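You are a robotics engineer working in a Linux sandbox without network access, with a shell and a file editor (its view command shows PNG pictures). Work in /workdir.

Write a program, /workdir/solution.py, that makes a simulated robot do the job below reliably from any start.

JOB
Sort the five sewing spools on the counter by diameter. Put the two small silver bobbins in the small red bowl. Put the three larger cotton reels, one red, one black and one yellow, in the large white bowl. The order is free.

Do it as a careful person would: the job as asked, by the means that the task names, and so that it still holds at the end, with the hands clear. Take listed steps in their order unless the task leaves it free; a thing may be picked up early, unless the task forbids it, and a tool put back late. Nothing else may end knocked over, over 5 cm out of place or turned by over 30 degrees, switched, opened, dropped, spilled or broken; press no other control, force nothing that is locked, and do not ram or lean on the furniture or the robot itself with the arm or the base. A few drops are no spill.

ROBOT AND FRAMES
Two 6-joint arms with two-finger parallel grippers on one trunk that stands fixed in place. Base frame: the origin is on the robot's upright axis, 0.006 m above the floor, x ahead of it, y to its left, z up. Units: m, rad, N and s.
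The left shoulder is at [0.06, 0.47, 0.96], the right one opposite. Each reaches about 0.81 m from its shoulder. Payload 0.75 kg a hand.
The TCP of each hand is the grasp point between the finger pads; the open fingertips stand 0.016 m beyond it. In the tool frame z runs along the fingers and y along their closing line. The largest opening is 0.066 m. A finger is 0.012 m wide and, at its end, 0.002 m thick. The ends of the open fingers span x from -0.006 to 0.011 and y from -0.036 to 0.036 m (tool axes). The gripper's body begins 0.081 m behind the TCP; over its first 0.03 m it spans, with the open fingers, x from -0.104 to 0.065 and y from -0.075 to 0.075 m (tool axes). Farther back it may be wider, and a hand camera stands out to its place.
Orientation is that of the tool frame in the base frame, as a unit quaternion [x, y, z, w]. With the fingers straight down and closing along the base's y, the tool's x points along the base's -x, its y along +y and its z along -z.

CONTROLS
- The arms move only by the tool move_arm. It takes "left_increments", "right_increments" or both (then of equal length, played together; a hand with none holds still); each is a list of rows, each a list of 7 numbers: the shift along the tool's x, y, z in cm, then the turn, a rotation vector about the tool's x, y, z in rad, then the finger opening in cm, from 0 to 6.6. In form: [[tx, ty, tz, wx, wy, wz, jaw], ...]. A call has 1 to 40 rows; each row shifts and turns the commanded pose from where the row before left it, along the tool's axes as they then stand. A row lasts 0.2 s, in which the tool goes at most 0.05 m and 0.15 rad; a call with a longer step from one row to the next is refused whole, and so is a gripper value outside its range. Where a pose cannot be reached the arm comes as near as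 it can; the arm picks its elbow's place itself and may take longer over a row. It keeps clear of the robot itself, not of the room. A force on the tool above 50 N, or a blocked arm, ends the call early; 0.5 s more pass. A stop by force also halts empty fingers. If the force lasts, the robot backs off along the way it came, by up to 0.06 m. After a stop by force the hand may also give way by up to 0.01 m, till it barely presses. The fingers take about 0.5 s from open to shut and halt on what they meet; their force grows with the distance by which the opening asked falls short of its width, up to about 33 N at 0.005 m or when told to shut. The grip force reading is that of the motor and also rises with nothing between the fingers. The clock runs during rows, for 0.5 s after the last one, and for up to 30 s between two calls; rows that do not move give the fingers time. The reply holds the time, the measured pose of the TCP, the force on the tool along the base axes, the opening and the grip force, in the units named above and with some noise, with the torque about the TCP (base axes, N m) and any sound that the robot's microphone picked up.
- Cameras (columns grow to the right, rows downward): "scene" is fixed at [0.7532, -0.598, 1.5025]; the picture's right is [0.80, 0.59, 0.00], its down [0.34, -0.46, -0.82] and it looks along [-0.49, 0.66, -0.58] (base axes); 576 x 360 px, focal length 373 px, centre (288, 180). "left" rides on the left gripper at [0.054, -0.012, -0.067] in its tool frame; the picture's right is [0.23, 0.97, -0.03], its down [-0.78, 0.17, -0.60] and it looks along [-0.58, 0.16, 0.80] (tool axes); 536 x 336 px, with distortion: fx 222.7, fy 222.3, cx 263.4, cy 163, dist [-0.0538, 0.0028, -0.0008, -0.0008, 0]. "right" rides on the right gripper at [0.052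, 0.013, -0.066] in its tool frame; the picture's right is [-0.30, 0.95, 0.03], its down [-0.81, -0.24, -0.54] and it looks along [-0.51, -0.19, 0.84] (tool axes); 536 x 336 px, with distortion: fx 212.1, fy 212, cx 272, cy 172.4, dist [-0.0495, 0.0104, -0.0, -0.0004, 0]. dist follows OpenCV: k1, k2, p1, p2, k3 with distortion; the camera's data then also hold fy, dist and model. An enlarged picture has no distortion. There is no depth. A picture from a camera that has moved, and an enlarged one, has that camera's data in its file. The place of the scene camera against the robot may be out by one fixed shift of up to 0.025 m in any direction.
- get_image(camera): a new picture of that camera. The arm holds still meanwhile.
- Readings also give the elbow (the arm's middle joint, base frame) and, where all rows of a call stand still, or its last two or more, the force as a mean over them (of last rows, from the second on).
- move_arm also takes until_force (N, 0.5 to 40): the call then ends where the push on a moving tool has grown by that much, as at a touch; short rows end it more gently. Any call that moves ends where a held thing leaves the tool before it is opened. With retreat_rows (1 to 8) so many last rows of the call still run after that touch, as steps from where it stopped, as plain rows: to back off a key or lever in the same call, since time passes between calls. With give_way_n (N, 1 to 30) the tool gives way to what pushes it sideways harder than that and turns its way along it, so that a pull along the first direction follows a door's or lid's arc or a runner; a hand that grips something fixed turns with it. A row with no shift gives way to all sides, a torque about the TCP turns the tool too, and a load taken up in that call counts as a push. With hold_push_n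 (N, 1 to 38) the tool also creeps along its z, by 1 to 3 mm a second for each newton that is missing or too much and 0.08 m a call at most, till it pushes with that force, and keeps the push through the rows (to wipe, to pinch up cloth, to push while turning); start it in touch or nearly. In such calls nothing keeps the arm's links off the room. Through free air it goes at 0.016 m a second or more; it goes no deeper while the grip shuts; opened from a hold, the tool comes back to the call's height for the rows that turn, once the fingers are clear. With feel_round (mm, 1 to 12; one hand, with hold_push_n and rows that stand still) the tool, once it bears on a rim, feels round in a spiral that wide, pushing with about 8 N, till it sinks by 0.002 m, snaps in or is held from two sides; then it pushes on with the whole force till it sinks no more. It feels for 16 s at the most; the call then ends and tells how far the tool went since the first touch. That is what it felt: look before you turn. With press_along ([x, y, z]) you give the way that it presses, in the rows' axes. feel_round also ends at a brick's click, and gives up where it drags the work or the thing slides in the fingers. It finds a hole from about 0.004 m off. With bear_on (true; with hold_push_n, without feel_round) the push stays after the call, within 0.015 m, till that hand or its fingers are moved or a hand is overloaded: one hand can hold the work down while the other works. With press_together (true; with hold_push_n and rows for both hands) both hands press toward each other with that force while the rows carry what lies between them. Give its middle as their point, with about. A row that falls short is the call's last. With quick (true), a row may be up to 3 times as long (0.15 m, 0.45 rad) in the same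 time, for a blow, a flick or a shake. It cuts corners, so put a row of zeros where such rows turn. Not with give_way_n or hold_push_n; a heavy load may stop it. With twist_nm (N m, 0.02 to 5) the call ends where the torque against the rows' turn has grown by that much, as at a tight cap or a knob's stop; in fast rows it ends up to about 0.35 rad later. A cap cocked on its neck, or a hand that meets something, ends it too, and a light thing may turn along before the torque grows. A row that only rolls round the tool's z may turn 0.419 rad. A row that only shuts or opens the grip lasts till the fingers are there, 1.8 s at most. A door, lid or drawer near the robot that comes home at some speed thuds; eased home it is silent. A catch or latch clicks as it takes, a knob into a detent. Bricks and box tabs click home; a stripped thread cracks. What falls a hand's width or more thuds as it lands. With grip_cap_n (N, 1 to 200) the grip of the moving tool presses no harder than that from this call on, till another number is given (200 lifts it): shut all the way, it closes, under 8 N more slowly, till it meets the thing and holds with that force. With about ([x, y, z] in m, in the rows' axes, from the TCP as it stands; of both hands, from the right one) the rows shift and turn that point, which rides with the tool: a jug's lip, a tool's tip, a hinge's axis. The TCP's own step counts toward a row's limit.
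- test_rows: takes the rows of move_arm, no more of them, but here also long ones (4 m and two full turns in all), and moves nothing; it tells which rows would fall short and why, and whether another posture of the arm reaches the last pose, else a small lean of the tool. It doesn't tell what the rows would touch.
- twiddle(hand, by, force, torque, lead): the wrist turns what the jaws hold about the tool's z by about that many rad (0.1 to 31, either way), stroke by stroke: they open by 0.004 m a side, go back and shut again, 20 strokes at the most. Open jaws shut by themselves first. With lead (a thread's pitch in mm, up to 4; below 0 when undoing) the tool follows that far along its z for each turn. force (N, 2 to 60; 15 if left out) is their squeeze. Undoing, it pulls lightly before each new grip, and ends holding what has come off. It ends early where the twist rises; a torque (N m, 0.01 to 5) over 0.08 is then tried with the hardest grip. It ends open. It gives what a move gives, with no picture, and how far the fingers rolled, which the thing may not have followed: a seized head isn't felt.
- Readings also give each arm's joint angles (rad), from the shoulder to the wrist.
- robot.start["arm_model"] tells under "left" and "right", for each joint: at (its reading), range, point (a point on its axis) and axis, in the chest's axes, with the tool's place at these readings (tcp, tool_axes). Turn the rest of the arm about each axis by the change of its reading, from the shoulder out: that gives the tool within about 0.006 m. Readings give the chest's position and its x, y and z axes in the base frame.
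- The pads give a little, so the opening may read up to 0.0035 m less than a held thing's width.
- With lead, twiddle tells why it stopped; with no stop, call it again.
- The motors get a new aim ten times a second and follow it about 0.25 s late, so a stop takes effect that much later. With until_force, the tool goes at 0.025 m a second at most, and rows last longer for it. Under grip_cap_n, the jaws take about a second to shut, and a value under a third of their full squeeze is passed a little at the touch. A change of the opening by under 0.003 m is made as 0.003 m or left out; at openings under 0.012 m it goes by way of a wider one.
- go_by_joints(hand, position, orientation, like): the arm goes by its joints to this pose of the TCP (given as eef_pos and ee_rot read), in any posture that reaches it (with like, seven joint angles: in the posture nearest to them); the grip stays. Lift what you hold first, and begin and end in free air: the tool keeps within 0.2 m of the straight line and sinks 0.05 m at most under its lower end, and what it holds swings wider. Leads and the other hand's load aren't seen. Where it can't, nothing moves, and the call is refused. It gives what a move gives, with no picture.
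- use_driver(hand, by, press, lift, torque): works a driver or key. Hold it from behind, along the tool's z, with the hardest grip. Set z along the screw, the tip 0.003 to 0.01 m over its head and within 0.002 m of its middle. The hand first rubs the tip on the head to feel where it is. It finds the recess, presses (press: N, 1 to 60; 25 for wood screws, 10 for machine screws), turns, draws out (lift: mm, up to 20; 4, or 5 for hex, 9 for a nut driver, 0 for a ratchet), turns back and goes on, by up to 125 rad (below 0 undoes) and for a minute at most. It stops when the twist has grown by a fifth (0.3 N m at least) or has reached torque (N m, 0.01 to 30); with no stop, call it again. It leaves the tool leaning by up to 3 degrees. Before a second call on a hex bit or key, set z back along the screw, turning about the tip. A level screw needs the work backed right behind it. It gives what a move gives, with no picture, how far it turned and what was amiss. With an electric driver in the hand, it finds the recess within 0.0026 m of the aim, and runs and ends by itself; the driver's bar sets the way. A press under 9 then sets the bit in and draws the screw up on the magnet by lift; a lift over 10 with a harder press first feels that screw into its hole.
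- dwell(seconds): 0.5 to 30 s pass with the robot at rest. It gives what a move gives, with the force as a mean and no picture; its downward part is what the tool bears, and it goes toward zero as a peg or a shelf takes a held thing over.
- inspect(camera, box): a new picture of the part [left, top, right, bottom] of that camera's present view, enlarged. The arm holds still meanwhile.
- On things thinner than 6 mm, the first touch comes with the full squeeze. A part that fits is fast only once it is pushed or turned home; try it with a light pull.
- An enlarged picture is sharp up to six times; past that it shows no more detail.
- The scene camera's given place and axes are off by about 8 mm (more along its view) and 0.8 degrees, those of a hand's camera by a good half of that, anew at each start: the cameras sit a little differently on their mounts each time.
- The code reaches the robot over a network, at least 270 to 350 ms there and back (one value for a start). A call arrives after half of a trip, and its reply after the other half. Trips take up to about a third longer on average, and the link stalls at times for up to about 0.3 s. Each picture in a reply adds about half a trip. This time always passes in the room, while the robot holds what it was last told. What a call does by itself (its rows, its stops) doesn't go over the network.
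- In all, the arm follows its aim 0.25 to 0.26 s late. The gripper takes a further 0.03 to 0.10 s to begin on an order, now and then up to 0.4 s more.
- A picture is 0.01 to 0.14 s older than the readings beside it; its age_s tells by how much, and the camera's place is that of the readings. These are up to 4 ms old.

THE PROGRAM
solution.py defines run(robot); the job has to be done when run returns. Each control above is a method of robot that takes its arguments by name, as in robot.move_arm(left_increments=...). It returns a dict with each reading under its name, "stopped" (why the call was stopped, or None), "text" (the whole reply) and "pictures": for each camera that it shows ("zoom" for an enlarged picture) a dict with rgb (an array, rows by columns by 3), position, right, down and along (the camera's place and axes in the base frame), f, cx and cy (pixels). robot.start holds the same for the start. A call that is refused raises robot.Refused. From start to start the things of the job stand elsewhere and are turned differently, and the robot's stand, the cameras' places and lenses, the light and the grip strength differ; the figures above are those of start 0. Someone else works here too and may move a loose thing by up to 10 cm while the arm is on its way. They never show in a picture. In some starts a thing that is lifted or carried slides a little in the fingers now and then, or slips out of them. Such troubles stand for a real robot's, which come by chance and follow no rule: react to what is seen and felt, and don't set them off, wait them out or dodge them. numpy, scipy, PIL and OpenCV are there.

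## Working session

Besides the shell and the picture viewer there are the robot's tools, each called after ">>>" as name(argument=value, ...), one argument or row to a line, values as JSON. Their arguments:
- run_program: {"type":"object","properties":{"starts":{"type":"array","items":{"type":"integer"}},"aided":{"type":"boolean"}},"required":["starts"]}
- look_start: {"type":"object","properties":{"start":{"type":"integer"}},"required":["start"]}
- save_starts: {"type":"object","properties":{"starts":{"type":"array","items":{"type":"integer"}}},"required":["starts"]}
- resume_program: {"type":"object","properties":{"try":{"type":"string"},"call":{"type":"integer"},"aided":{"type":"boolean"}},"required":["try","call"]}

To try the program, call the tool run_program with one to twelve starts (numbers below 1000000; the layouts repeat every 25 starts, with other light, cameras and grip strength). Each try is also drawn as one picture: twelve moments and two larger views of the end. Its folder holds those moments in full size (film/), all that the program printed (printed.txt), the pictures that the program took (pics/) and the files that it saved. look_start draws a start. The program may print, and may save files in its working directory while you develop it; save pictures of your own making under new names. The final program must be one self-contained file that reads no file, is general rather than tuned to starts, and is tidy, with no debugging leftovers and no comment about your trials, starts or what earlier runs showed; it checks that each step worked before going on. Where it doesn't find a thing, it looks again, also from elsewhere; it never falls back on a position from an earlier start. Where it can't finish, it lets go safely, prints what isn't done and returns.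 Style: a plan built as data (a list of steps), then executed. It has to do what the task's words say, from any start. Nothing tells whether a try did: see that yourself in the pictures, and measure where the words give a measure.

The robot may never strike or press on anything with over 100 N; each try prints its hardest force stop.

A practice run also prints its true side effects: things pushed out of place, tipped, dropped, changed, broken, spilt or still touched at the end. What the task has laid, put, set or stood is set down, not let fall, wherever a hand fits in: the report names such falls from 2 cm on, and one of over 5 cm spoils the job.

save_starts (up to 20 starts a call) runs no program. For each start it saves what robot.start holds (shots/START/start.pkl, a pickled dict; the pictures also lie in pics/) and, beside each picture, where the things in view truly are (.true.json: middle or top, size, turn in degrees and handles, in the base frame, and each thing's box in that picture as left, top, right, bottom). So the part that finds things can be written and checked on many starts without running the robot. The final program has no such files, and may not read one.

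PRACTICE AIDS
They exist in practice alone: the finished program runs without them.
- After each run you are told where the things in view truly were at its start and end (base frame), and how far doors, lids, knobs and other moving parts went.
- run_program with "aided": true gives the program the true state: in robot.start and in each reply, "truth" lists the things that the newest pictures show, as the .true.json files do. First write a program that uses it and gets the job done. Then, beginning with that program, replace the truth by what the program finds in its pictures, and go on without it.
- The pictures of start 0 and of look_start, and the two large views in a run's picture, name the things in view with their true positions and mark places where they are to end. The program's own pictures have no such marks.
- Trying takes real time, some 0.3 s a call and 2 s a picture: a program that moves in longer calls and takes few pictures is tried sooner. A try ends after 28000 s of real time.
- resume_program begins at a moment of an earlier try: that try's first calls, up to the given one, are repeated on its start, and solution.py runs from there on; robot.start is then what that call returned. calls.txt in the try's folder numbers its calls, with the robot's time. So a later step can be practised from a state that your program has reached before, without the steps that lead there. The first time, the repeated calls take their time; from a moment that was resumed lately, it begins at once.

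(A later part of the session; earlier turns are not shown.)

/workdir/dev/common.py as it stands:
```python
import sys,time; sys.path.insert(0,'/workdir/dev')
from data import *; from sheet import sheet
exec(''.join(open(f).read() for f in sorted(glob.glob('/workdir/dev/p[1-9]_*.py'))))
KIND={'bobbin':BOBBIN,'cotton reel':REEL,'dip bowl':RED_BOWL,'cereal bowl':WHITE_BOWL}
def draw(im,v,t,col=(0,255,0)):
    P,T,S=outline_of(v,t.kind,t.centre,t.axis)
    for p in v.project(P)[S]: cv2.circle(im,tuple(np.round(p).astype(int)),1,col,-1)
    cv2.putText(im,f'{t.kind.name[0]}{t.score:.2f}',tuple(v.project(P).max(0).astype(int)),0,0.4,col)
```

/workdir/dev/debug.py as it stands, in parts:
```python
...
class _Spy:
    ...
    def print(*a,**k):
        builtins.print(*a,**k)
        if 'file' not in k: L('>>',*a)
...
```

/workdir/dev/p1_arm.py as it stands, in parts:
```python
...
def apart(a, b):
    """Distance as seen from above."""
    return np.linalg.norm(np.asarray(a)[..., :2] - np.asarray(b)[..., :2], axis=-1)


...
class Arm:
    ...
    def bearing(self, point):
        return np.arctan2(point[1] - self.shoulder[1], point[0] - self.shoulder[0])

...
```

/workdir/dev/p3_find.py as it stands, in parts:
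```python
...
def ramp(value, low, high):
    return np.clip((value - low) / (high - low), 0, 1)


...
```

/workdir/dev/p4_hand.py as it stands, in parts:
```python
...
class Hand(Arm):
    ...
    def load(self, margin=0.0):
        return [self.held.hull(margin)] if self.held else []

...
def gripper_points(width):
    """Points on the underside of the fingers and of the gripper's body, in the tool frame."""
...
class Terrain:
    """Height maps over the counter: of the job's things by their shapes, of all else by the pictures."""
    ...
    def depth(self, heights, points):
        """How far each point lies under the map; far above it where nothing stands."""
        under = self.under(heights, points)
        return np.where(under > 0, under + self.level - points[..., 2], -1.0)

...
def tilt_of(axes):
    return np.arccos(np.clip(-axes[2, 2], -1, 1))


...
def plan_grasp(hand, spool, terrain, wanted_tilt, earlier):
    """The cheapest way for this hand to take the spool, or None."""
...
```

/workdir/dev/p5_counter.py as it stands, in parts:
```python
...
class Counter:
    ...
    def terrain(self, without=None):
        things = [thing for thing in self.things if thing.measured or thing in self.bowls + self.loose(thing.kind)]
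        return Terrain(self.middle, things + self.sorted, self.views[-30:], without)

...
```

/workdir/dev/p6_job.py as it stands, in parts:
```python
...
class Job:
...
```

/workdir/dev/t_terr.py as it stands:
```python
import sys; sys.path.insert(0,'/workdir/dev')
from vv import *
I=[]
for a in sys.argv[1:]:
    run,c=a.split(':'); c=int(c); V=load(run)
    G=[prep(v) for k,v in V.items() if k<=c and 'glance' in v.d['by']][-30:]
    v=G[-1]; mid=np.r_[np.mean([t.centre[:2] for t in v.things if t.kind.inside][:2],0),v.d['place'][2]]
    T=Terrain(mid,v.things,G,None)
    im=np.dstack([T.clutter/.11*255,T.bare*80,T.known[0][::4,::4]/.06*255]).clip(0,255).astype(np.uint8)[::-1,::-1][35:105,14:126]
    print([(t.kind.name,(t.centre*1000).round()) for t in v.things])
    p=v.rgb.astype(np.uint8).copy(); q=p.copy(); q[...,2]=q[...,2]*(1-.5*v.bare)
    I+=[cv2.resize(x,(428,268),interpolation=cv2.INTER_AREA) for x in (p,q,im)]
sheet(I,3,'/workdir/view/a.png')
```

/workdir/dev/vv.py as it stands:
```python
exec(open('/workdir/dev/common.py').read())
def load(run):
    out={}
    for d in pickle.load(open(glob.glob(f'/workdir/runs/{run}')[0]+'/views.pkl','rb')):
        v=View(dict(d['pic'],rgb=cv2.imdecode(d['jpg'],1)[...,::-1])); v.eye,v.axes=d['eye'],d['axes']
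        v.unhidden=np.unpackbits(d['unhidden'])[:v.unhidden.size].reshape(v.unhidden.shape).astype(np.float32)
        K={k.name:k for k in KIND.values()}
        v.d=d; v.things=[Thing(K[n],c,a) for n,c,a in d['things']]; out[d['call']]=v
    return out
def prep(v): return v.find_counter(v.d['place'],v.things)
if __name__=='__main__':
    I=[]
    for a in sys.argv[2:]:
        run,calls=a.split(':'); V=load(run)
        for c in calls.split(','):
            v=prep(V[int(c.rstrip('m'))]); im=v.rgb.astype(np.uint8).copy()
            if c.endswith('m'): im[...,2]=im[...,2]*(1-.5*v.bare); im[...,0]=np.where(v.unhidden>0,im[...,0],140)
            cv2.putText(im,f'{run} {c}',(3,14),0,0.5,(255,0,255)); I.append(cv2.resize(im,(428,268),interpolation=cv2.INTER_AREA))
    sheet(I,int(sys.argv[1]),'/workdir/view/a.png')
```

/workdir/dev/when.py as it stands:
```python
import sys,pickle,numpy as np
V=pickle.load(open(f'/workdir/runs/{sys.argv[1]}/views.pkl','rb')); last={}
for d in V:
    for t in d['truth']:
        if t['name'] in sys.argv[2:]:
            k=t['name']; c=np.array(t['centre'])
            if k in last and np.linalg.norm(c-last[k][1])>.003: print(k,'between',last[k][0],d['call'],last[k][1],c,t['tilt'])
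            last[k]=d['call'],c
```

>>> run_program(
  starts=[26,27,28,31,32,33,34,35,36,37,38,41],
  aided=true,
)

```text
start 26: the program ran to its end; ended at 362 s after 168 calls; force stops 0; side effects: none; picture: runs/022_start26/film.png
truly, at the start (base frame, m): bobbin middle [0.551, -0.069, 0.921], turned -37.0 degrees; dip bowl middle [0.521, -0.24, 0.936], turned 6.0 degrees; bobbin middle [0.424, 0.052, 0.921], turned 21.0 degrees; cotton reel middle [0.502, 0.016, 0.939], turned 179.0 degrees; cereal bowl middle [0.415, 0.289, 0.945], turned 176.0 degrees; cotton reel middle [0.55, -0.026, 0.939], turned -51.0 degrees; cotton reel middle [0.573, 0.118, 0.939], turned -137.0 degrees; milk jug middle [0.627, 0.223, 0.963], turned -130.0 degrees
truly, at the end (base frame, m): bobbin middle [0.51, -0.244, 0.928], turned -50.0 degrees; dip bowl middle [0.521, -0.239, 0.936], turned 6.0 degrees; bobbin middle [0.533, -0.233, 0.928], turned -8.0 degrees; cotton reel middle [0.434, 0.288, 0.946], turned -160.0 degrees; cereal bowl middle [0.414, 0.288, 0.945], turned 176.0 degrees; cotton reel middle [0.401, 0.307, 0.946], turned -51.0 degrees; cotton reel middle [0.404, 0.271, 0.946], turned -87.0 degrees; decaf pod middle [0.607, 0.415, 0.934], turned 160.0 degrees; single origin pod middle [0.599, 0.37, 0.934], turned -160.0 degrees; intense pod middle [0.615, 0.46, 0.934], turned 120.0 degrees; mild pod middle [0.623, 0.505, 0.934], turned 80.0 degrees; pod tray middle [0.633, 0.433, 0.921], turned -100.0 degrees; decaf pod middle [0.652, 0.407, 0.934], turned -40.0 degrees; single origin pod middle [0.644, 0.361, 0.934], turned 0.0 degrees; intense pod middle [0.66, 0.452, 0.934], turned -80.0 degrees; mild pod middle [0.668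, 0.497, 0.934], turned -120.0 degrees
truly, parts that move: baking cabinet top drawer slides from 0 (shut) to 420 (open) mm: 42.4 at the start, 42.4 to 42.4 on the way, 42.4 at the end
calls 168 clock 362.1 cpu 80

start 27: the program ran to its end; ended at 366 s after 176 calls; force stops 0; side effects: none; picture: runs/022_start27/film.png
truly, at the start (base frame, m): bobbin middle [0.472, -0.137, 0.921], turned 127.0 degrees; dip bowl middle [0.347, -0.136, 0.935], turned 180.0 degrees; bobbin middle [0.467, 0.096, 0.921], turned -81.0 degrees; cotton reel middle [0.339, -0.038, 0.939], turned 38.0 degrees; cereal bowl middle [0.398, 0.271, 0.945], turned 86.0 degrees; cotton reel middle [0.53, 0.033, 0.939], turned -84.0 degrees; cotton reel middle [0.446, -0.033, 0.939], turned 131.0 degrees; orange half middle [0.586, -0.063, 0.94], turned 38.0 degrees; fruit board middle [0.618, -0.038, 0.919], turned 38.0 degrees; milk jug middle [0.592, 0.278, 0.963], turned -167.0 degrees; small water jug middle [0.636, -0.192, 0.95], turned -147.0 degrees; orange half middle [0.65, -0.014, 0.94], turned 38.0 degrees; egg middle [0.615, -0.28, 0.951], turned 76.0 degrees
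truly, at the end (base frame, m): bobbin middle [0.341, -0.146, 0.928], turned 134.0 degrees; dip bowl middle [0.348, -0.135, 0.935], turned 180.0 degrees; bobbin middle [0.35, -0.129, 0.929], turned 171.0 degrees; cotton reel middle [0.42, 0.271, 0.946], turned 70.0 degrees; cereal bowl middle [0.398, 0.271, 0.945], turned 86.0 degrees; cotton reel middle [0.384, 0.29, 0.946], turned -104.0 degrees; cotton reel middle [0.386, 0.253, 0.946], turned -149.0 degrees; egg middle [0.592, -0.384, 0.951], turned 177.0 degrees; batter jug middle [0.602, -0.575, 0.965], turned 117.0 degrees; egg middle [0.603, -0.332, 0.951], turned 127.0 degrees; milk jug middle [0.592, 0.278, 0.963], turned -167.0 degrees; egg middle [0.615, -0.28, 0.951], turned 76.0 degrees; egg tray middle [0.63, -0.339, 0.923], turned -102.0 degrees; egg middle [0.656, -0.344, 0.952], turned -82.0 degrees
truly, parts that move: baking cabinet top drawer slides from 0 (shut) to 420 (open) mm: 0 at the start, 0 to 0 on the way, 0 at the end
Step pick failed: the cotton reel has been moved.
calls 176 clock 365.4 cpu 88

start 28: the program ran to its end; ended at 404 s after 189 calls; force stops 0; side effects: none; picture: runs/022_start28/film.png
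truly, at the start (base frame, m): bobbin middle [0.43, -0.15, 0.911], turned -49.0 degrees; dip bowl middle [0.481, -0.338, 0.925], turned -18.0 degrees; bobbin middle [0.559, 0.071, 0.911], turned 14.0 degrees; cotton reel middle [0.422, -0.001, 0.929], turned 62.0 degrees; cereal bowl middle [0.497, 0.299, 0.934], turned 44.0 degrees; cotton reel middle [0.514, -0.156, 0.929], turned -9.0 degrees; cotton reel middle [0.63, 0.108, 0.929], turned 78.0 degrees; orange half middle [0.641, -0.135, 0.93], turned 76.0 degrees
truly, at the end (base frame, m): bobbin middle [0.492, -0.334, 0.918], turned -74.0 degrees; dip bowl middle [0.482, -0.337, 0.925], turned -18.0 degrees; bobbin middle [0.472, -0.339, 0.918], turned -42.0 degrees; cotton reel middle [0.489, 0.277, 0.936], turned 121.0 degrees; cereal bowl middle [0.498, 0.298, 0.934], turned 44.0 degrees; cotton reel middle [0.52, 0.301, 0.936], turned 57.0 degrees; cotton reel middle [0.485, 0.314, 0.936], turned 52.0 degrees; egg middle [0.579, -0.381, 0.941], turned 127.0 degrees; egg middle [0.613, -0.422, 0.941], turned 179.0 degrees; egg middle [0.621, -0.347, 0.942], turned -80.0 degrees; egg middle [0.646, -0.464, 0.941], turned -131.0 degrees; egg tray middle [0.634, -0.405, 0.913], turned -50.0 degrees; egg middle [0.655, -0.388, 0.942], turned -30.0 degrees; batter jug middle [0.637, -0.647, 0.955], turned 114.0 degrees
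truly, parts that move: baking cabinet top drawer slides from 0 (shut) to 420 (open) mm: 0 at the start, 0 to 0 on the way, 0 at the end
calls 189 clock 403.8 cpu 89

start 31: the program ran to its end; ended at 337 s after 153 calls; force stops 0; side effects: none; picture: runs/022_start31/film.png
truly, at the start (base frame, m): bobbin middle [0.366, 0.013, 0.911], turned 69.0 degrees; dip bowl middle [0.381, -0.185, 0.926], turned -5.0 degrees; bobbin middle [0.331, 0.063, 0.911], turned 114.0 degrees; cotton reel middle [0.575, 0.161, 0.93], turned 78.0 degrees; cereal bowl middle [0.399, 0.333, 0.935], turned 47.0 degrees; cotton reel middle [0.427, 0.072, 0.93], turned 24.0 degrees; cotton reel middle [0.38, -0.05, 0.93], turned 47.0 degrees; small water jug middle [0.589, -0.107, 0.941], turned 134.0 degrees; single origin pod middle [0.578, 0.43, 0.924], turned -167.0 degrees; milk jug middle [0.665, 0.237, 0.953], turned -174.0 degrees; orange half middle [0.646, 0.084, 0.93], turned 108.0 degrees; soda bottle middle [0.699, -0.147, 1.015], turned -52.0 degrees
truly, at the end (base frame, m): bobbin middle [0.376, -0.192, 0.919], turned 55.0 degrees; dip bowl middle [0.382, -0.184, 0.926], turned -5.0 degrees; bobbin middle [0.391, -0.175, 0.918], turned 94.0 degrees; cotton reel middle [0.388, 0.347, 0.937], turned 46.0 degrees; cereal bowl middle [0.399, 0.333, 0.935], turned 47.0 degrees; cotton reel middle [0.418, 0.338, 0.936], turned 66.0 degrees; cotton reel middle [0.389, 0.314, 0.937], turned 125.0 degrees; single origin pod middle [0.578, 0.43, 0.924], turned -167.0 degrees; egg middle [0.597, -0.439, 0.942], turned 162.0 degrees; decaf pod middle [0.591, 0.474, 0.924], turned 153.0 degrees; intense pod middle [0.605, 0.518, 0.924], turned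 113.0 degrees; batter jug middle [0.611, -0.569, 0.956], turned 117.0 degrees; egg middle [0.622, -0.391, 0.942], turned 112.0 degrees; single origin pod middle [0.622, 0.416, 0.924], turned -7.0 degrees; mild pod middle [0.618, 0.562, 0.924], turned 73.0 degrees; pod tray middle [0.62, 0.489, 0.911], turned -107.0 degrees
truly, parts that move: baking cabinet top drawer slides from 0 (shut) to 420 (open) mm: 0 at the start, 0 to 0 on the way, 0 at the end
Step pick failed: the cotton reel is not where it was thought to be.
calls 153 clock 336.4 cpu 94

start 32: the program ran to its end; ended at 469 s after 218 calls; force stops 0; side effects: none; picture: runs/022_start32/film.png
truly, at the start (base frame, m): bobbin middle [0.323, -0.096, 0.906], turned 3.0 degrees; dip bowl middle [0.408, -0.345, 0.921], turned 173.0 degrees; bobbin middle [0.495, 0.027, 0.906], turned -93.0 degrees; cotton reel middle [0.517, -0.086, 0.925], turned -111.0 degrees; cereal bowl middle [0.463, 0.157, 0.93], turned 1.0 degrees; cotton reel middle [0.473, -0.158, 0.925], turned 79.0 degrees; cotton reel middle [0.537, -0.024, 0.925], turned 11.0 degrees; small water jug middle [0.595, -0.232, 0.936], turned 167.0 degrees
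truly, at the end (base frame, m): bobbin middle [0.419, -0.34, 0.913], turned -31.0 degrees; dip bowl middle [0.409, -0.344, 0.921], turned 173.0 degrees; bobbin middle [0.405, -0.345, 0.914], turned -135.0 degrees; cotton reel middle [0.449, 0.139, 0.932], turned -28.0 degrees; cereal bowl middle [0.463, 0.157, 0.93], turned 1.0 degrees; cotton reel middle [0.482, 0.154, 0.932], turned 108.0 degrees; cotton reel middle [0.456, 0.177, 0.932], turned 28.0 degrees; egg middle [0.555, -0.477, 0.937], turned 129.0 degrees; egg middle [0.601, -0.45, 0.937], turned 79.0 degrees; egg middle [0.628, -0.498, 0.937], turned -130.0 degrees; egg tray middle [0.614, -0.475, 0.908], turned -150.0 degrees; mild pod middle [0.633, 0.456, 0.919], turned 87.0 degrees; intense pod middle [0.631, 0.41, 0.919], turned 127.0 degrees; egg middle [0.648, -0.425, 0.936], turned 27.0 degrees; decaf pod middle [0.628, 0.364, 0.919], turned 167.0 degrees; batter jug middle [0.615, -0.647, 0.951], turned 117.0 degrees
calls 218 clock 468.9 cpu 103

start 33: the program ran to its end; ended at 355 s after 171 calls; force stops 0; side effects: none; picture: runs/022_start33/film.png
truly, at the start (base frame, m): bobbin middle [0.35, 0.104, 0.924], turned -144.0 degrees; dip bowl middle [0.458, -0.209, 0.938], turned 170.0 degrees; bobbin middle [0.302, 0.187, 0.924], turned 102.0 degrees; cotton reel middle [0.371, 0.064, 0.942], turned 169.0 degrees; cereal bowl middle [0.411, 0.399, 0.947], turned -114.0 degrees; cotton reel middle [0.359, 0.019, 0.942], turned -4.0 degrees; cotton reel middle [0.395, 0.215, 0.942], turned 152.0 degrees; egg middle [0.562, -0.294, 0.954], turned 147.0 degrees; orange half middle [0.585, 0.088, 0.943], turned 50.0 degrees; egg middle [0.607, -0.322, 0.954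], turned -161.0 degrees; fruit board middle [0.611, 0.118, 0.922], turned 50.0 degrees; orange half middle [0.637, 0.149, 0.943], turned 50.0 degrees; egg middle [0.59, -0.248, 0.955], turned -61.0 degrees; batter jug middle [0.665, -0.475, 0.968], turned 124.0 degrees; milk jug middle [0.628, 0.347, 0.965], turned 141.0 degrees; egg middle [0.653, -0.349, 0.954], turned -111.0 degrees
truly, at the end (base frame, m): bobbin middle [0.471, -0.199, 0.943], turned -167.0 degrees; dip bowl middle [0.459, -0.208, 0.938], turned 170.0 degrees; bobbin middle [0.467, -0.203, 0.931], turned 75.0 degrees; cotton reel middle [0.406, 0.38, 0.949], turned -79.0 degrees; cereal bowl middle [0.411, 0.399, 0.947], turned -114.0 degrees; cotton reel middle [0.398, 0.409, 0.949], turned 13.0 degrees; cotton reel middle [0.432, 0.405, 0.949], turned 178.0 degrees; mild pod middle [0.504, 0.626, 0.937], turned 127.0 degrees; intense pod middle [0.532, 0.59, 0.937], turned 167.0 degrees; decaf pod middle [0.56, 0.553, 0.937], turned -153.0 degrees; single origin pod middle [0.588, 0.517, 0.937], turned -113.0 degrees; pod tray middle [0.564, 0.585, 0.924], turned -53.0 degrees; mild pod middle [0.54, 0.654, 0.937], turned -73.0 degrees; egg middle [0.562, -0.294, 0.954], turned 147.0 degrees; intense pod middle [0.568, 0.618, 0.937], turned -33.0 degrees; decaf pod middle [0.596, 0.581, 0.937], turned 7.0 degrees
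truly, parts that move: baking cabinet top drawer slides from 0 (shut) to 420 (open) mm: 0 at the start, 0 to 0 on the way, 0 at the end
Step pick failed: a better look has ruled out one cotton reel.
calls 171 clock 355.0 cpu 84

start 34: the program ran to its end; ended at 452 s after 186 calls; force stops 0; side effects: none; picture: runs/022_start34/film.png
truly, at the start (base frame, m): bobbin middle [0.526, 0.107, 0.907], turned -37.0 degrees; dip bowl middle [0.464, -0.119, 0.922], turned -164.0 degrees; bobbin middle [0.424, 0.015, 0.907], turned -100.0 degrees; cotton reel middle [0.574, 0.04, 0.925], turned 58.0 degrees; cereal bowl middle [0.462, 0.373, 0.931], turned 96.0 degrees; cotton reel middle [0.61, 0.088, 0.925], turned -40.0 degrees; cotton reel middle [0.566, -0.066, 0.925], turned 114.0 degrees; milk jug middle [0.639, 0.264, 0.949], turned -117.0 degrees
truly, at the end (base frame, m): bobbin middle [0.475, -0.109, 0.926], turned -64.0 degrees; dip bowl middle [0.464, -0.118, 0.922], turned -163.0 degrees; bobbin middle [0.471, -0.112, 0.914], turned -110.0 degrees; cotton reel middle [0.479, 0.378, 0.932], turned 55.0 degrees; cereal bowl middle [0.462, 0.373, 0.931], turned 96.0 degrees; cotton reel middle [0.449, 0.387, 0.932], turned -50.0 degrees; cotton reel middle [0.456, 0.353, 0.932], turned -144.0 degrees; single origin pod middle [0.601, 0.456, 0.92], turned -169.0 degrees; decaf pod middle [0.616, 0.499, 0.92], turned 151.0 degrees; intense pod middle [0.63, 0.543, 0.92], turned 111.0 degrees; single origin pod middle [0.644, 0.441, 0.92], turned -9.0 degrees; decaf pod middle [0.659, 0.484, 0.92], turned -49.0 degrees; pod tray middle [0.645, 0.514, 0.907], turned -109.0 degrees; mild pod middle [0.645, 0.586, 0.92], turned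 71.0 degrees; intense pod middle [0.674, 0.528, 0.92], turned -89.0 degrees; milk jug middle [0.639, 0.264, 0.949], turned -117.0 degrees
truly, parts that move: baking cabinet top drawer slides from 0 (shut) to 420 (open) mm: 83.7 at the start, 83.7 to 83.7 on the way, 83.7 at the end
Step pick failed: the cotton reel is not where it was thought to be.
Step pick failed: a better look has ruled out one cotton reel.
calls 186 clock 452.3 cpu 146

start 35: the program ran to its end; ended at 386 s after 162 calls; force stops 0; side effects: none; picture: runs/022_start35/film.png
truly, at the start (base frame, m): bobbin middle [0.287, -0.733, 0.926], turned 105.0 degrees; dip bowl middle [0.208, -0.641, 0.94], turned -102.0 degrees; bobbin middle [0.488, -0.464, 0.926], turned 115.0 degrees; cotton reel middle [0.383, -0.55, 0.944], turned -5.0 degrees; cereal bowl middle [0.582, -0.324, 0.949], turned 51.0 degrees; cotton reel middle [0.458, -0.667, 0.944], turned -51.0 degrees; cotton reel middle [0.373, -0.682, 0.944], turned -108.0 degrees; orange half middle [0.556, -0.622, 0.945], turned 88.0 degrees; milk jug middle [0.635, -0.489, 0.967], turned 136.0 degrees; fruit board middle [0.554, -0.662, 0.924], turned 88.0 degrees; orange half middle [0.553, -0.702, 0.945], turned 88.0 degrees; small water jug middle [0.423, -0.847, 0.955], turned 115.0 degrees
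truly, at the end (base frame, m): bobbin middle [0.217, -0.652, 0.933], turned 103.0 degrees; dip bowl middle [0.21, -0.642, 0.94], turned -103.0 degrees; bobbin middle [0.205, -0.638, 0.933], turned 68.0 degrees; cotton reel middle [0.563, -0.32, 0.951], turned 3.0 degrees; cereal bowl middle [0.583, -0.324, 0.949], turned 51.0 degrees; cotton reel middle [0.589, -0.346, 0.951], turned -44.0 degrees; cotton reel middle [0.597, -0.31, 0.951], turned -47.0 degrees; orange half middle [0.556, -0.622, 0.945], turned 88.0 degrees; milk jug middle [0.635, -0.489, 0.967], turned 136.0 degrees; fruit board middle [0.554, -0.662, 0.924], turned 88.0 degrees; orange half middle [0.553, -0.702, 0.945], turned 88.0 degrees
truly, parts that move: baking cabinet top drawer slides from 0 (shut) to 420 (open) mm: 60.7 at the start, 60.7 to 60.7 on the way, 60.7 at the end
Step pick failed: the cotton reel has been moved.
Step pick failed: the cotton reel is not where it was thought to be.
Step pick failed: the cotton reel is not where it was thought to be.
calls 162 clock 386.1 cpu 127

start 36: the program ran to its end; ended at 368 s after 158 calls; force stops 0; side effects: none; picture: runs/022_start36/film.png
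truly, at the start (base frame, m): bobbin middle [0.342, 0.083, 0.92], turned 26.0 degrees; dip bowl middle [0.397, -0.073, 0.935], turned -33.0 degrees; bobbin middle [0.354, 0.218, 0.92], turned 83.0 degrees; cotton reel middle [0.574, 0.269, 0.938], turned 172.0 degrees; cereal bowl middle [0.432, 0.463, 0.944], turned 18.0 degrees; cotton reel middle [0.371, 0.167, 0.938], turned -58.0 degrees; cotton reel middle [0.536, 0.159, 0.938], turned 40.0 degrees; single origin pod middle [0.581, 0.53, 0.933], turned -147.0 degrees; milk jug middle [0.651, 0.395, 0.962], turned 166.0 degrees; batter jug middle [0.681, -0.43, 0.964], turned 123.0 degrees
truly, at the end (base frame, m): bobbin middle [0.4, -0.057, 0.927], turned 73.0 degrees; dip bowl middle [0.402, -0.067, 0.935], turned -35.0 degrees; bobbin middle [0.408, -0.077, 0.927], turned 65.0 degrees; cotton reel middle [0.412, 0.474, 0.945], turned 158.0 degrees; cereal bowl middle [0.432, 0.463, 0.944], turned 18.0 degrees; cotton reel middle [0.45, 0.471, 0.945], turned 3.0 degrees; cotton reel middle [0.431, 0.444, 0.945], turned 114.0 degrees; milk jug middle [0.653, 0.399, 0.962], turned 167.0 degrees; batter jug middle [0.681, -0.43, 0.964], turned 123.0 degrees
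truly, parts that move: baking cabinet top drawer slides from 0 (shut) to 420 (open) mm: 0 at the start, 0 to 0 on the way, 0 at the end; milk frother start button slides from 0 (shut) to 2 (open) mm: -0 at the start, -0 to -0 on the way, -0 at the end
Step pick failed: the cotton reel is not where it was thought to be.
calls 158 clock 367.9 cpu 112

start 37: the program ran to its end; ended at 290 s after 145 calls; force stops 0; side effects: none; picture: runs/022_start37/film.png
truly, at the start (base frame, m): bobbin middle [0.392, 0.144, 0.919], turned -90.0 degrees; dip bowl middle [0.519, -0.015, 0.933], turned 114.0 degrees; bobbin middle [0.519, 0.15, 0.919], turned -25.0 degrees; cotton reel middle [0.395, 0.273, 0.937], turned -129.0 degrees; cereal bowl middle [0.354, 0.407, 0.942], turned -170.0 degrees; cotton reel middle [0.468, 0.089, 0.937], turned 26.0 degrees; cotton reel middle [0.512, 0.081, 0.937], turned -110.0 degrees
truly, at the end (base frame, m): bobbin middle [0.526, -0.019, 0.926], turned -92.0 degrees; dip bowl middle [0.518, -0.012, 0.933], turned 114.0 degrees; bobbin middle [0.525, -0.018, 0.938], turned -40.0 degrees; cotton reel middle [0.374, 0.413, 0.944], turned -94.0 degrees; cereal bowl middle [0.354, 0.406, 0.942], turned -170.0 degrees; cotton reel middle [0.35, 0.384, 0.944], turned 89.0 degrees; cotton reel middle [0.336, 0.422, 0.944], turned -105.0 degrees; milk jug middle [0.599, 0.437, 0.96], turned -163.0 degrees; single origin pod middle [0.588, 0.537, 0.932], turned -146.0 degrees; decaf pod middle [0.584, 0.583, 0.932], turned 174.0 degrees; intense pod middle [0.581, 0.628, 0.932], turned 134.0 degrees; single origin pod middle [0.634, 0.54, 0.932], turned 14.0 degrees; mild pod middle [0.577, 0.674, 0.932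], turned 94.0 degrees; pod tray middle [0.605, 0.607, 0.919], turned -86.0 degrees; decaf pod middle [0.63, 0.586, 0.932], turned -26.0 degrees; intense pod middle [0.626, 0.632, 0.932], turned -66.0 degrees
truly, parts that move: baking cabinet top drawer slides from 0 (shut) to 420 (open) mm: 0 at the start, 0 to 0 on the way, 0 at the end
calls 145 clock 289.4 cpu 74

start 38: the program ran to its end; ended at 312 s after 145 calls; force stops 0; side effects: none; picture: runs/022_start38/film.png
truly, at the start (base frame, m): bobbin middle [0.3, 0.033, 0.919], turned -55.0 degrees; dip bowl middle [0.392, -0.166, 0.933], turned 25.0 degrees; bobbin middle [0.472, -0.068, 0.919], turned -97.0 degrees; cotton reel middle [0.422, -0.004, 0.937], turned 51.0 degrees; cereal bowl middle [0.355, 0.198, 0.942], turned -5.0 degrees; cotton reel middle [0.529, 0.04, 0.937], turned -104.0 degrees; cotton reel middle [0.448, 0.042, 0.937], turned 92.0 degrees; milk jug middle [0.538, 0.199, 0.96], turned 162.0 degrees; orange half middle [0.639, -0.054, 0.938], turned 78.0 degrees
truly, at the end (base frame, m): bobbin middle [0.402, -0.157, 0.926], turned -77.0 degrees; dip bowl middle [0.394, -0.165, 0.933], turned 25.0 degrees; bobbin middle [0.386, -0.171, 0.926], turned -93.0 degrees; cotton reel middle [0.341, 0.182, 0.944], turned 103.0 degrees; cereal bowl middle [0.355, 0.198, 0.942], turned -5.0 degrees; cotton reel middle [0.351, 0.212, 0.944], turned -135.0 degrees; cotton reel middle [0.375, 0.194, 0.944], turned 128.0 degrees; intense pod middle [0.539, 0.491, 0.932], turned 136.0 degrees; mild pod middle [0.534, 0.536, 0.932], turned 96.0 degrees; decaf pod middle [0.544, 0.445, 0.932], turned 176.0 degrees; single origin pod middle [0.549, 0.399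, 0.932], turned -144.0 degrees; pod tray middle [0.564, 0.47, 0.919], turned -84.0 degrees; intense pod middle [0.585, 0.496, 0.932], turned -64.0 degrees; mild pod middle [0.58, 0.541, 0.932], turned -104.0 degrees; decaf pod middle [0.59, 0.45, 0.932], turned -24.0 degrees; single origin pod middle [0.595, 0.404, 0.932], turned 16.0 degrees
truly, parts that move: baking cabinet top drawer slides from 0 (shut) to 420 (open) mm: 0 at the start, 0 to 0 on the way, 0 at the end
calls 145 clock 311.4 cpu 80

start 41: the program ran to its end; ended at 360 s after 168 calls; force stops 0; side effects: none; picture: runs/022_start41/film.png
truly, at the start (base frame, m): bobbin middle [0.347, 0.116, 0.924], turned -144.0 degrees; dip bowl middle [0.429, -0.145, 0.938], turned 13.0 degrees; bobbin middle [0.471, 0.212, 0.924], turned -45.0 degrees; cotton reel middle [0.56, 0.108, 0.942], turned 78.0 degrees; cereal bowl middle [0.42, 0.385, 0.947], turned 132.0 degrees; cotton reel middle [0.487, 0.038, 0.942], turned 138.0 degrees; cotton reel middle [0.548, 0.049, 0.942], turned 67.0 degrees; batter jug middle [0.653, -0.463, 0.968], turned 120.0 degrees; small water jug middle [0.576, -0.059, 0.953], turned -158.0 degrees; milk jug middle [0.644, 0.314, 0.965], turned 144.0 degrees; egg middle [0.57, -0.195, 0.954], turned 132.0 degrees; egg middle [0.607, -0.233, 0.954], turned -176.0 degrees; egg middle [0.644, -0.271, 0.954], turned -126.0 degrees
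truly, at the end (base frame, m): bobbin middle [0.438, -0.135, 0.931], turned -165.0 degrees; dip bowl middle [0.429, -0.144, 0.938], turned 13.0 degrees; bobbin middle [0.423, -0.152, 0.931], turned -71.0 degrees; cotton reel middle [0.413, 0.366, 0.949], turned 166.0 degrees; cereal bowl middle [0.42, 0.385, 0.947], turned 132.0 degrees; cotton reel middle [0.438, 0.392, 0.949], turned 173.0 degrees; cotton reel middle [0.404, 0.399, 0.949], turned 67.0 degrees; single origin pod middle [0.61, 0.501, 0.937], turned -150.0 degrees; decaf pod middle [0.61, 0.547, 0.937], turned 170.0 degrees; intense pod middle [0.61, 0.593, 0.937], turned 130.0 degrees; batter jug middle [0.653, -0.463, 0.968], turned 120.0 degrees; mild pod middle [0.61, 0.639, 0.937], turned 90.0 degrees; single origin pod middle [0.656, 0.501, 0.937], turned 10.0 degrees; pod tray middle [0.633, 0.57, 0.924], turned -90.0 degrees; decaf pod middle [0.656, 0.547, 0.937], turned -30.0 degrees; milk jug middle [0.644, 0.314, 0.965], turned 144.0 degrees
truly, parts that move: baking cabinet top drawer slides from 0 (shut) to 420 (open) mm: 0 at the start, 0 to 0 on the way, 0 at the end
calls 168 clock 359.9 cpu 91
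```

```bash
cd /workdir; python3 dev/when.py 022_start36 'milk jug' 'dip bowl'; cut -c1-170 runs/022_start36/log.txt | grep -v "carried\|held" | head -48; echo; cut -c1-170 runs/022_start33/log.txt | grep -v carried | tail -26
```

```text
milk jug between 84 91 [0.651 0.395 0.962] [0.653 0.399 0.962] 0
dip bowl between 116 126 [ 0.397 -0.073  0.935] [ 0.401 -0.072  0.935] 0
dip bowl between 146 155 [ 0.401 -0.072  0.935] [ 0.402 -0.067  0.935] 0
[0 0s] SURVEY None None None None
[6 4s]   scene: whi [434. 460. 942.] s0.96  | red [399. -76. 932.] s0.83  | cot [372. 162. 936.] s0.90  | bob [355. 216. 918.] s0.75  | cot [538. 154. 936.] s0.91  | cot 
[6 4s] CHECK_BOWL right red [399. -76. 932.] s0.83 e None None
[9 17s]   seen red [398. -68. 933.] s0.98 err[ 1.2  5.1 -1.7] t0 level 912.8 off [0.  0.1 0.3 0.5 0. ]
[10 17s]   in bowl: 
[10 17s] CHECK_BOWL left whi [434. 460. 942.] s0.96 e None None
[14 29s]   seen whi [428. 462. 945.] s0.97 err[-3.7 -1.1  1.3] t0 level 915.8 off [-0.  -0.  -1.3 -0.2  0. ]
[15 29s]   in bowl: 
[15 29s] LOOK_OVER left None None [0.4 0.2 0.9]
[17 40s]   known: whi [428. 462. 945.] s0.97 err[-3.7 -1.1  1.3] t0 | red [398. -68. 933.] s0.98 err[ 1.2  5.1 -1.7] t0 | cot [369. 164. 940.] s0.90 err[-2.  -3.2  1.8] t
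[17 40s] PICK left cot [369. 164. 940.] s0.90 e None None
[20 44s]   seen cot [370. 169. 940.] s0.94 err[-1.4  1.6  1.6] t0 level 915.7 off [-0.  -0.  -2.4 -0.1  0. ]
[20 44s]   grasp tilt 0 swing 0 open 53 cost 0.02 at [372. 167. 956.]
[23 50s]   seen cot [370. 167. 940.] s0.94 err[-1.   0.4  2.2] t0 level 915.9 off [ 0.   0.  -2.5 -0.2 -0.2]
[26 58s]   settled [ 0.6 -0.8 -0.1] [-0.2 -0.2  0.1]
[28 62s]   took 26.0 [ 3.3  0.  12.7]
[28 62s] PUT left cot [370. 167. 940.] s0.94 e None None
[28 62s]   release tilt 0 swing 15 open 35 cost 0.07 at [450. 473. 961.]
[32 69s]   seen whi [426. 464. 946.] s0.97 err[-6.   1.1  2.2] t0 level 916.0 off [ 0.   0.  -2.5 -0.2 -0.3]
[32 69s]   release tilt 0 swing 15 open 35 cost 0.04 at [448. 475. 961.]
[35 79s]   settled [-0.1  0.3 -0.7] [-0.2  0.2  0.2]
[38 86s] CHECK_BOWL left whi [426. 464. 946.] s0.97 e None None
[42 90s]   seen whi [426. 465. 946.] s0.97 err[-6.3  1.8  1.6] t0 level 916.0 off [ 0.   0.  -2.5 -0.2 -0.4]
[43 90s]   in bowl: cot [443. 473. 945.] s0.94 err[-7.   2.4  0. ] t0
[43 90s] PICK left cot [577. 264. 936.] s0.87 e None None
[46 98s]   seen cot [572. 272. 939.] s0.96 err[-2.5  3.5  1.1] t0 level 915.7 off [-0.   0.  -2.5 -0.2 -0.4]
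[46 98s]   grasp tilt 5 swing -10 open 53 cost 0.03 at [574. 271. 956.]
[50 103s] >> Step pick failed: the cotton reel is not where it was thought to be.
[50 103s] LOOK_OVER left None None [0.6 0.3 0.9]
[52 111s]   known: whi [426. 465. 946.] s0.97 err[-6.3  1.8  1.6] t0 | red [398. -68. 933.] s0.98 err[ 1.2  5.1 -1.7] t0 | bob [350. 218. 922.] s0.89 err[-3.7 -0.1  1.5] 
[52 111s] PICK left cot [537. 162. 940.] s0.94 e None None
[55 118s]   seen cot [534. 162. 939.] s0.96 err[-1.5  3.4  0.9] t0 level 915.6 off [-0.1  0.1 -2.5 -0.1 -0.5]
[55 118s]   grasp tilt 5 swing 0 open 53 cost 0.02 at [536. 161. 955.]
[58 125s]   seen cot [535. 162. 939.] s0.96 err[-1.3  2.8  1. ] t0 level 915.4 off [-0.1  0.1 -2.5 -0.1 -0.8]
[61 135s]   settled [0.1 1.1 1. ] [0.1 0.1 0.1]
[63 139s]   took 26.0 [ 3.6 -0.  17.2]
[63 139s] PUT left cot [535. 162. 939.] s0.96 e None None
[63 139s]   release tilt 5 swing 45 open 35 cost 1.37 at [427. 445. 965.]
[67 146s]   seen whi [426. 463. 946.] s0.97 err[-6.1  0.   1.9] t0 level 915.5 off [-0.1  0.1 -2.5 -0.1 -0.9]
[67 146s]   release tilt 5 swing 45 open 35 cost 1.37 at [427. 444. 965.]
[69 155s]   settled [-1.1  1.4 -0.6] [ 0.1 -0.2  0.5]
[72 162s] CHECK_BOWL left whi [426. 463. 946.] s0.97 e None None
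[76 167s]   seen whi [426. 464. 946.] s0.97 err[-6.3  0.9  1.9] t0 level 915.5 off [-0.2  0.1 -2.5 -0.1 -0.9]
[77 167s]   in bowl: cot [443. 472. 945.] s0.94 err[-7.   1.3  0.3] t0 | cot [425. 445. 946.] s0.96 err[-6.2  1.3  0.7] t0
[77 167s] PICK left cot [633. 314. 940.] s0.94 e None None
[80 178s]   seen cot [636. 314. 938.] s0.96 err[-3.9  3.5  0.5] t0 level 915.4 off [-0.2  0.1 -2.5 -0.1 -1. ]
[80 178s]   grasp tilt 15 swing 0 open 53 cost 3.14 at [638. 313. 956.]
[84 187s]   seen cot [637. 313. 940.] s0.96 err[-3.1  2.9  1.7] t0 level 915.4 off [-0.1  0.2 -2.5 -0.2 -1.1]

[130 276s]   held: true - thought (tool) [ 2.2 -0.6 -0.8] tilt 8 thought 8
[131 276s]   seen red [ 459. -206.  938.] s0.98 err[ 1.2  2.7 -0.2] t0 level 917.2 off [-0.   0.   0.6  0.5 -0. ]
[131 276s]   release tilt 23 swing 0 open 27 cost 1.34 at [ 468. -200.  946.]
[133 281s]   held: true - thought (tool) [ 2.5 -0.3 -1.1] tilt 8 thought 8
[134 281s]   seen red [ 459. -207.  937.] s0.98 err[ 1.4  2.3 -0.6] t0 level 917.1 off [ 0.   0.   0.6  0.6 -0. ]
[134 281s]   release tilt 23 swing 0 open 27 cost 1.37 at [ 469. -201.  946.]
[137 290s]   settled [ 0.3 -0.7 -0.3] [-0.2 -0.   0.3]
[140 296s] CHECK_BOWL right red [ 459. -207.  937.] s0.9 None None
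[144 301s]   seen red [ 461. -206.  937.] s0.98 err[ 1.6  2.3 -0.6] t0 level 917.1 off [0.  0.  0.6 0.7 0. ]
[145 301s]   in bowl: bob [ 467. -201.  934.] s0.93 err[-0.6  1.7  3.2] t0
[145 301s] PICK right bob [351. 111. 922.] s0.76 e None None
[148 309s]   seen bob [351. 107. 922.] s0.88 err[ 0.8  2.6 -1.5] t0 level 917.0 off [ 0.   0.   0.5  0.7 -0.1]
[148 309s]   grasp tilt 25 swing 0 open 44 cost 0.38 at [350. 105. 936.]
[151 313s]   seen bob [351. 106. 924.] s0.88 err[1.4 1.5 0. ] t0 level 917.2 off [ 0.1  0.   0.4  0.7 -0. ]
[153 319s]   settled [-1.1  1.2 -1.1] [-0.   0.2  0.3]
[155 323s]   took 20.1 [ 3.5 -0.  11.2]
[155 323s] PUT right bob [351. 106. 924.] s0.88 e None None
[155 323s]   release tilt 9 swing 0 open 27 cost 6.06 at [ 473. -198.  959.]
[158 330s]   held: true - thought (tool) [ 3.2 -0.7  0.2] tilt 16 thought 16
[159 330s]   seen red [ 461. -206.  938.] s0.98 err[2.  2.2 0.4] t0 level 917.2 off [ 0.   0.   0.4  0.7 -0.1]
[159 330s]   release tilt 9 swing 0 open 27 cost 6.30 at [ 473. -198.  960.]
[162 338s]   settled [0.8 0.3 1.1] [0.2 0.1 0.1]
[165 344s] CHECK_BOWL right red [ 461. -206.  938.] s0.9 None None
[169 348s]   seen red [ 461. -206.  938.] s0.98 err[ 1.7  1.7 -0.5] t0 level 917.2 off [ 0.1  0.   0.4  0.7 -0.1]
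[170 348s]   in bowl: bob [ 467. -202.  934.] s0.93 err[0.4 1.2 3.2] t0 | bob [ 471. -198.  946.] s0.88 err[-0.2  0.8  3. ] t0
[171 355s] >> calls 171 clock 355.0 cpu 84
```

```bash
cd /workdir; python3 dev/t_terr.py 022_start36:80 022_start36:84 019_start75:22; grep -E "PICK|grasp" runs/019_start75/log.txt | head -12 | cut -c1-120
```

```text
[('white bowl', array([426., 464., 946.])), ('red bowl', array([398., -68., 933.])), ('bobbin', array([350., 218., 922.])), ('bobbin', array([343.,  78., 922.])), ('cotton reel', array([633., 314., 940.])), ('bobbin', array([444., 470., 921.]))]
[('white bowl', array([426., 464., 946.])), ('red bowl', array([398., -68., 933.])), ('bobbin', array([350., 218., 922.])), ('bobbin', array([343.,  78., 922.])), ('cotton reel', array([636., 313., 939.])), ('bobbin', array([444., 470., 921.]))]
[('white bowl', array([418., 260., 935.])), ('red bowl', array([ 473., -281.,  924.])), ('cotton reel', array([529., 179., 929.])), ('cotton reel', array([635.,  29., 936.])), ('cotton reel', array([520., 231., 927.])), ('bobbin', array([450.,  65., 911.])), ('bobbin', array([523., -46., 918.]))]
[15 39s] PICK left cot [528. 258. 936.] s0.83 e None None
[18 46s]   grasp tilt 25 swing 10 open 43 cost 1.20 at [520. 230. 945.]
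[24 65s] PICK left cot [521. 230. 928.] s0.79 e None None
[27 72s]   grasp tilt 5 swing 10 open 53 cost 0.26 at [521. 230. 944.]
[49 118s] PICK left cot [535. 178. 928.] s0.89 e None None
[52 127s]   grasp tilt 5 swing 0 open 53 cost 0.02 at [536. 173. 943.]
[74 174s] PICK left cot [628.  12. 928.] s0.87 e left None
[77 184s]   grasp tilt 50 swing 0 open 53 cost 1.52 at [624.   8. 939.]
[81 192s]   grasp tilt 55 swing 0 open 53 cost 1.84 at [630.   1. 938.]
[99 262s] PICK left cot [430. 124. 930.] s0.95 e None None
[104 270s]   grasp tilt 5 swing 0 open 53 cost 0.02 at [429. 124. 944.]
[126 318s] PICK left bob [453.  61. 908.] s0.80 e right None
```

View /workdir/view/a.png

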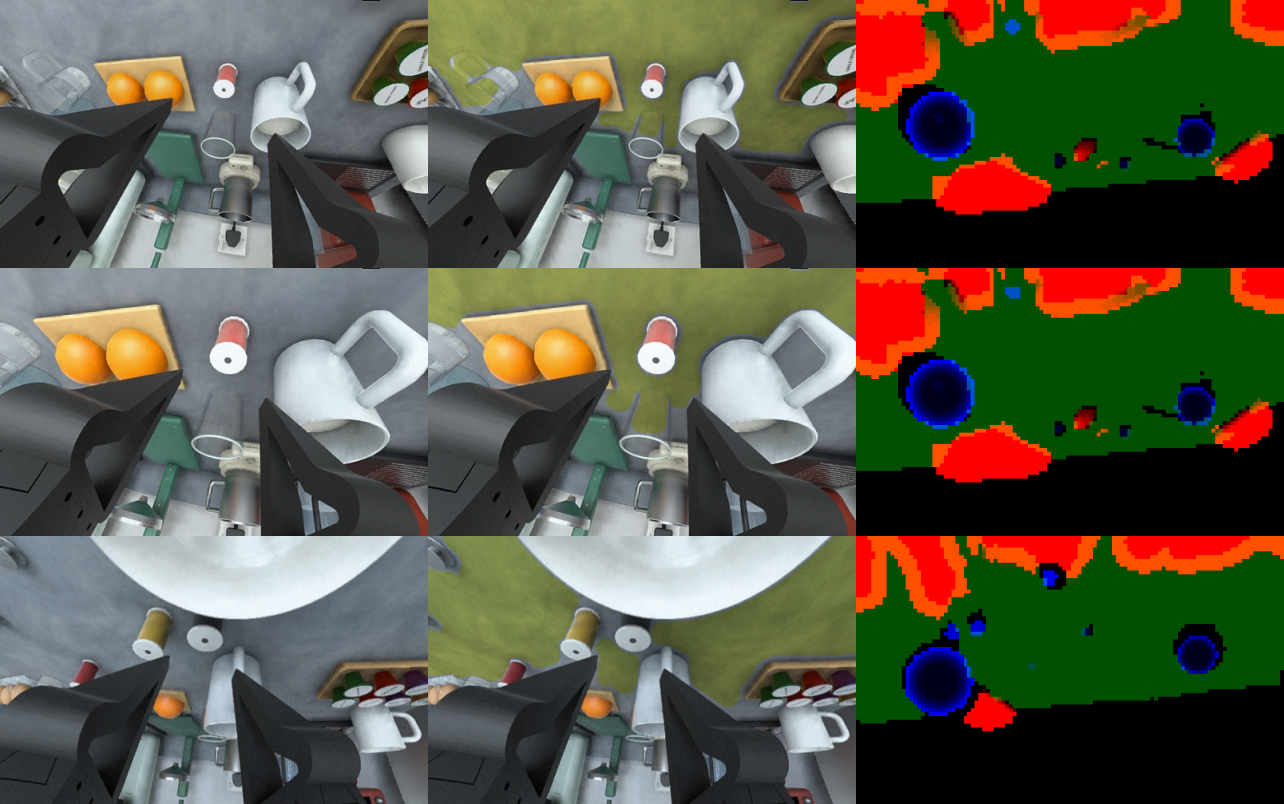

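```bash
cd /workdir; for s in 35 34; do grep -B3 -A3 ">> Step" runs/022_start$s/log.txt | cut -c1-260; echo ======; done; python3 dev/when.py 022_start35 'cereal bowl' 'dip bowl'
python3 - <<'EOF'
import json,glob,numpy as np
for n in range(25):
    T={}
    for f in glob.glob(f'/workdir/shots/{n}/**/*.true.json',recursive=True):
        d=json.load(open(f)); d=d if isinstance(d,list) else d.get('things',d)
        for t in d:
            c=t.get('centre') or t.get('middle')
            if c: T[(t['name'],tuple(np.round(c,2)))]=t
    sp=[np.array(k[1]) for k in T if k[0] in('bobbin','cotton reel')]
    tall=sorted((round(min(np.linalg.norm(s[:2]-k[1][:2]) for s in sp),2),k[0],round(t['size'][2],2)) for k,t in T.items() if 'size' in t and t['size'][2]>0.1)
    print(n,tall[:3])
EOF
```

```text
[24 55s]   seen cot [ 391. -552.  944.] s0.94 err[ 7.6 -1.7 -0.5] t0 level 919.6 off [ 0.1  0.   3.5  0.1 -0.3]
[24 55s]   grasp tilt 5 swing 70 open 53 cost 0.46 at [ 392. -550.  960.]
[26 64s]   seen cot [ 403. -609.  944.] s0.94 err[ 5.7  0.2 -0.4] t0 level 919.6 off [ 0.1  0.   3.5  0.1 -0.3]
[26 64s] >> Step pick failed: the cotton reel has been moved.
[26 64s] PICK right cot [ 406. -527.  936.] s0.9 None None
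[30 71s] >> Step pick failed: the cotton reel is not where it was thought to be.
[30 71s] PICK right cot [ 374. -685.  944.] s0.9 None None
[33 78s]   seen cot [ 385. -683.  944.] s0.95 err[12.2 -1.2 -0.3] t0 level 919.6 off [ 0.1  0.   4.   0.2 -0.3]
[33 78s]   grasp tilt 5 swing 0 open 53 cost 0.02 at [ 387. -684.  960.]
--
[79 190s]   seen whi [ 587. -319.  950.] s0.98 err[3.7 5.  0.5] t0 level 920.4 off [ 0.2  0.1  4.1 -0.1 -2.5]
[80 190s]   in bowl: cot [ 601. -306.  949.] s0.96 err[ 4.2  4.3 -1.6] t0 | cot [ 593. -341.  950.] s0.95 err[ 3.8  5.4 -1.2] t0
[80 190s] PICK right cot [ 483. -644.  936.] s0.9 None None
[84 202s] >> Step pick failed: the cotton reel is not where it was thought to be.
[84 202s] PICK right cot [ 410. -607.  944.] s0.9 None None
[87 213s]   seen cot [ 408. -608.  944.] s0.98 err[11.4  1.2  0.2] t0 level 920.4 off [ 0.2  0.1  4.1 -0.1 -2.4]
[87 213s]   grasp tilt 5 swing 0 open 53 cost 0.02 at [ 410. -609.  961.]
======
[18 45s] PICK right cot [560. -61. 924.] s0.88 e left None
[22 57s]   seen cot [564. -64. 922.] s0.93 err[-2.1  1.6 -2.7] t0 level 898.6 off [-0.1 -0.1  2.6 -0.7  0.7]
[22 57s]   grasp tilt 35 swing 0 open 53 cost 0.78 at [564. -64. 939.]
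[26 65s] >> Step pick failed: the cotton reel is not where it was thought to be.
[26 65s] PICK left cot [573.  70. 936.] s0.94 e None None
[32 82s]   seen cot [573.  37. 929.] s0.94 err[-1.4 -3.4  4.1] t0 level 905.0 off [ 0.1  0.2 -2.1  2.  -0.4]
[32 82s]   grasp tilt 35 swing 30 open 53 cost 0.89 at [572.  37. 946.]
--
[57 144s]   seen whi [456. 369. 934.] s0.97 err[-6.4 -4.1  3.5] t0 level 904.3 off [ 0.1  0.2 -2.3  2.3 -0.5]
[58 144s]   in bowl: cot [472. 374. 934.] s0.95 err[-7.4 -3.7  2. ] t0
[58 144s] PICK left cot [572.  36. 929.] s0.87 e None None
[58 144s] >> Step pick failed: a better look has ruled out one cotton reel.
[58 144s] PICK left cot [474. -35. 929.] s0.85 e None None
[61 156s]   seen cot [475. -32. 929.] s0.95 err[ 0.4 -3.1  3.8] t0 level 904.2 off [ 0.2  0.2 -2.4  2.4 -0.5]
[61 156s]   grasp tilt 25 swing 0 open 53 cost 0.38 at [476. -32. 946.]
======
0 []
1 []
2 [(np.float64(0.69), 'hand coffee mill', 0.13)]
3 []
4 []
5 []
6 []
7 []
8 []
9 []
10 []
11 []
12 []
13 []
14 []
15 []
16 []
17 []
18 []
19 []
20 []
21 []
22 []
23 []
24 []
```

```bash
cd /workdir/dev; cat > t_grasp.py <<'EOF'
import sys,re; sys.path.insert(0,'/workdir/dev')
from vv import *
class R: start=pickle.load(open(f'/workdir/shots/4/start.pkl','rb')); Refused=Exception
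job=Job(R); C=job.counter
old=Terrain.cost
def new(self, points):
    cost = sum(weight * np.sqrt(ramp(self.depth(heights, points).max() + margin / 2, 0, 0.025))
               for heights, (margin, weight) in zip(self.known, self.MARGINS))
    return cost + 1.2 * np.log1p(np.maximum(self.depth(self.clutter, points), 0).sum() / 0.045)
for run in sys.argv[1:]:
    V=load(run); hand=None; done=False
    for l in open(f'/workdir/runs/{run}/log.txt'):
        c=int(l[1:].split()[0])
        if 'PICK' in l: hand=job.hands['PICK right' in l]; done=False
        if '  grasp' in l and not done:
            done=True
            p=np.array(re.findall(r'-?\d+',l.split('at')[-1]),float)/1000; tl=np.radians(float(l.split('tilt')[1].split()[0]))
            G=[v if v.bare is not None else prep(v) for k,v in V.items() if k<=c and 'glance' in v.d['by']][-30:]
            v=V[c]; C.level=v.d['place'][2]; C.views=G; C.things=list(v.things)
            for t in C.things: t.measured=True
            t=min(C.things,key=lambda t:apart(t.centre,p)); t.centre=np.r_[p[:2],C.level+t.half_height]; ter=C.terrain(t); s=''; r=[]
            for f in(old,new):
                Terrain.cost=f; g=plan_grasp(hand,t,ter,0,None)
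                sw=(np.degrees(np.arctan2(-g.axes[0,1],g.axes[1,1])-hand.bearing(g.position))+180)%360-180
                r.append(f"t{np.degrees(tilt_of(g.axes)):.0f} s{sw:.0f} o{g.opening*1000:.0f}")
                s+=f" | {r[-1]} c{g.cost:.1f} sum{np.maximum(ter.depth(ter.clutter,g.position+gripper_points(g.opening)@g.axes.T),0).sum():.2f}"
            if r[0]!=r[1] or g.cost>2: print(run,c,t.kind.name[:3],p[:2],s)
    del V,G
EOF
timeout 560 python3 t_grasp.py 022_start36 022_start27 022_start35 022_start41 021_start79 021_start50 022_start28 022_start33 2>&1 | tail -30
```

```text
022_start36 80 cot [0.6 0.3]  | t15 s0 o53 c3.1 sum1.04 | t15 s-20 o53 c3.5 sum0.66
022_start27 73 cot [0.5 0. ]  | t45 s-50 o53 c5.0 sum2.06 | t35 s-40 o43 c6.2 sum0.74
022_start35 57 cot [ 0.5 -0.7]  | t0 s70 o53 c3.7 sum1.93 | t10 s-80 o53 c5.2 sum1.46
021_start79 74 cot [ 0.7 -0.1]  | t65 s-40 o43 c5.1 sum0.00 | t65 s-40 o43 c5.1 sum0.00
```

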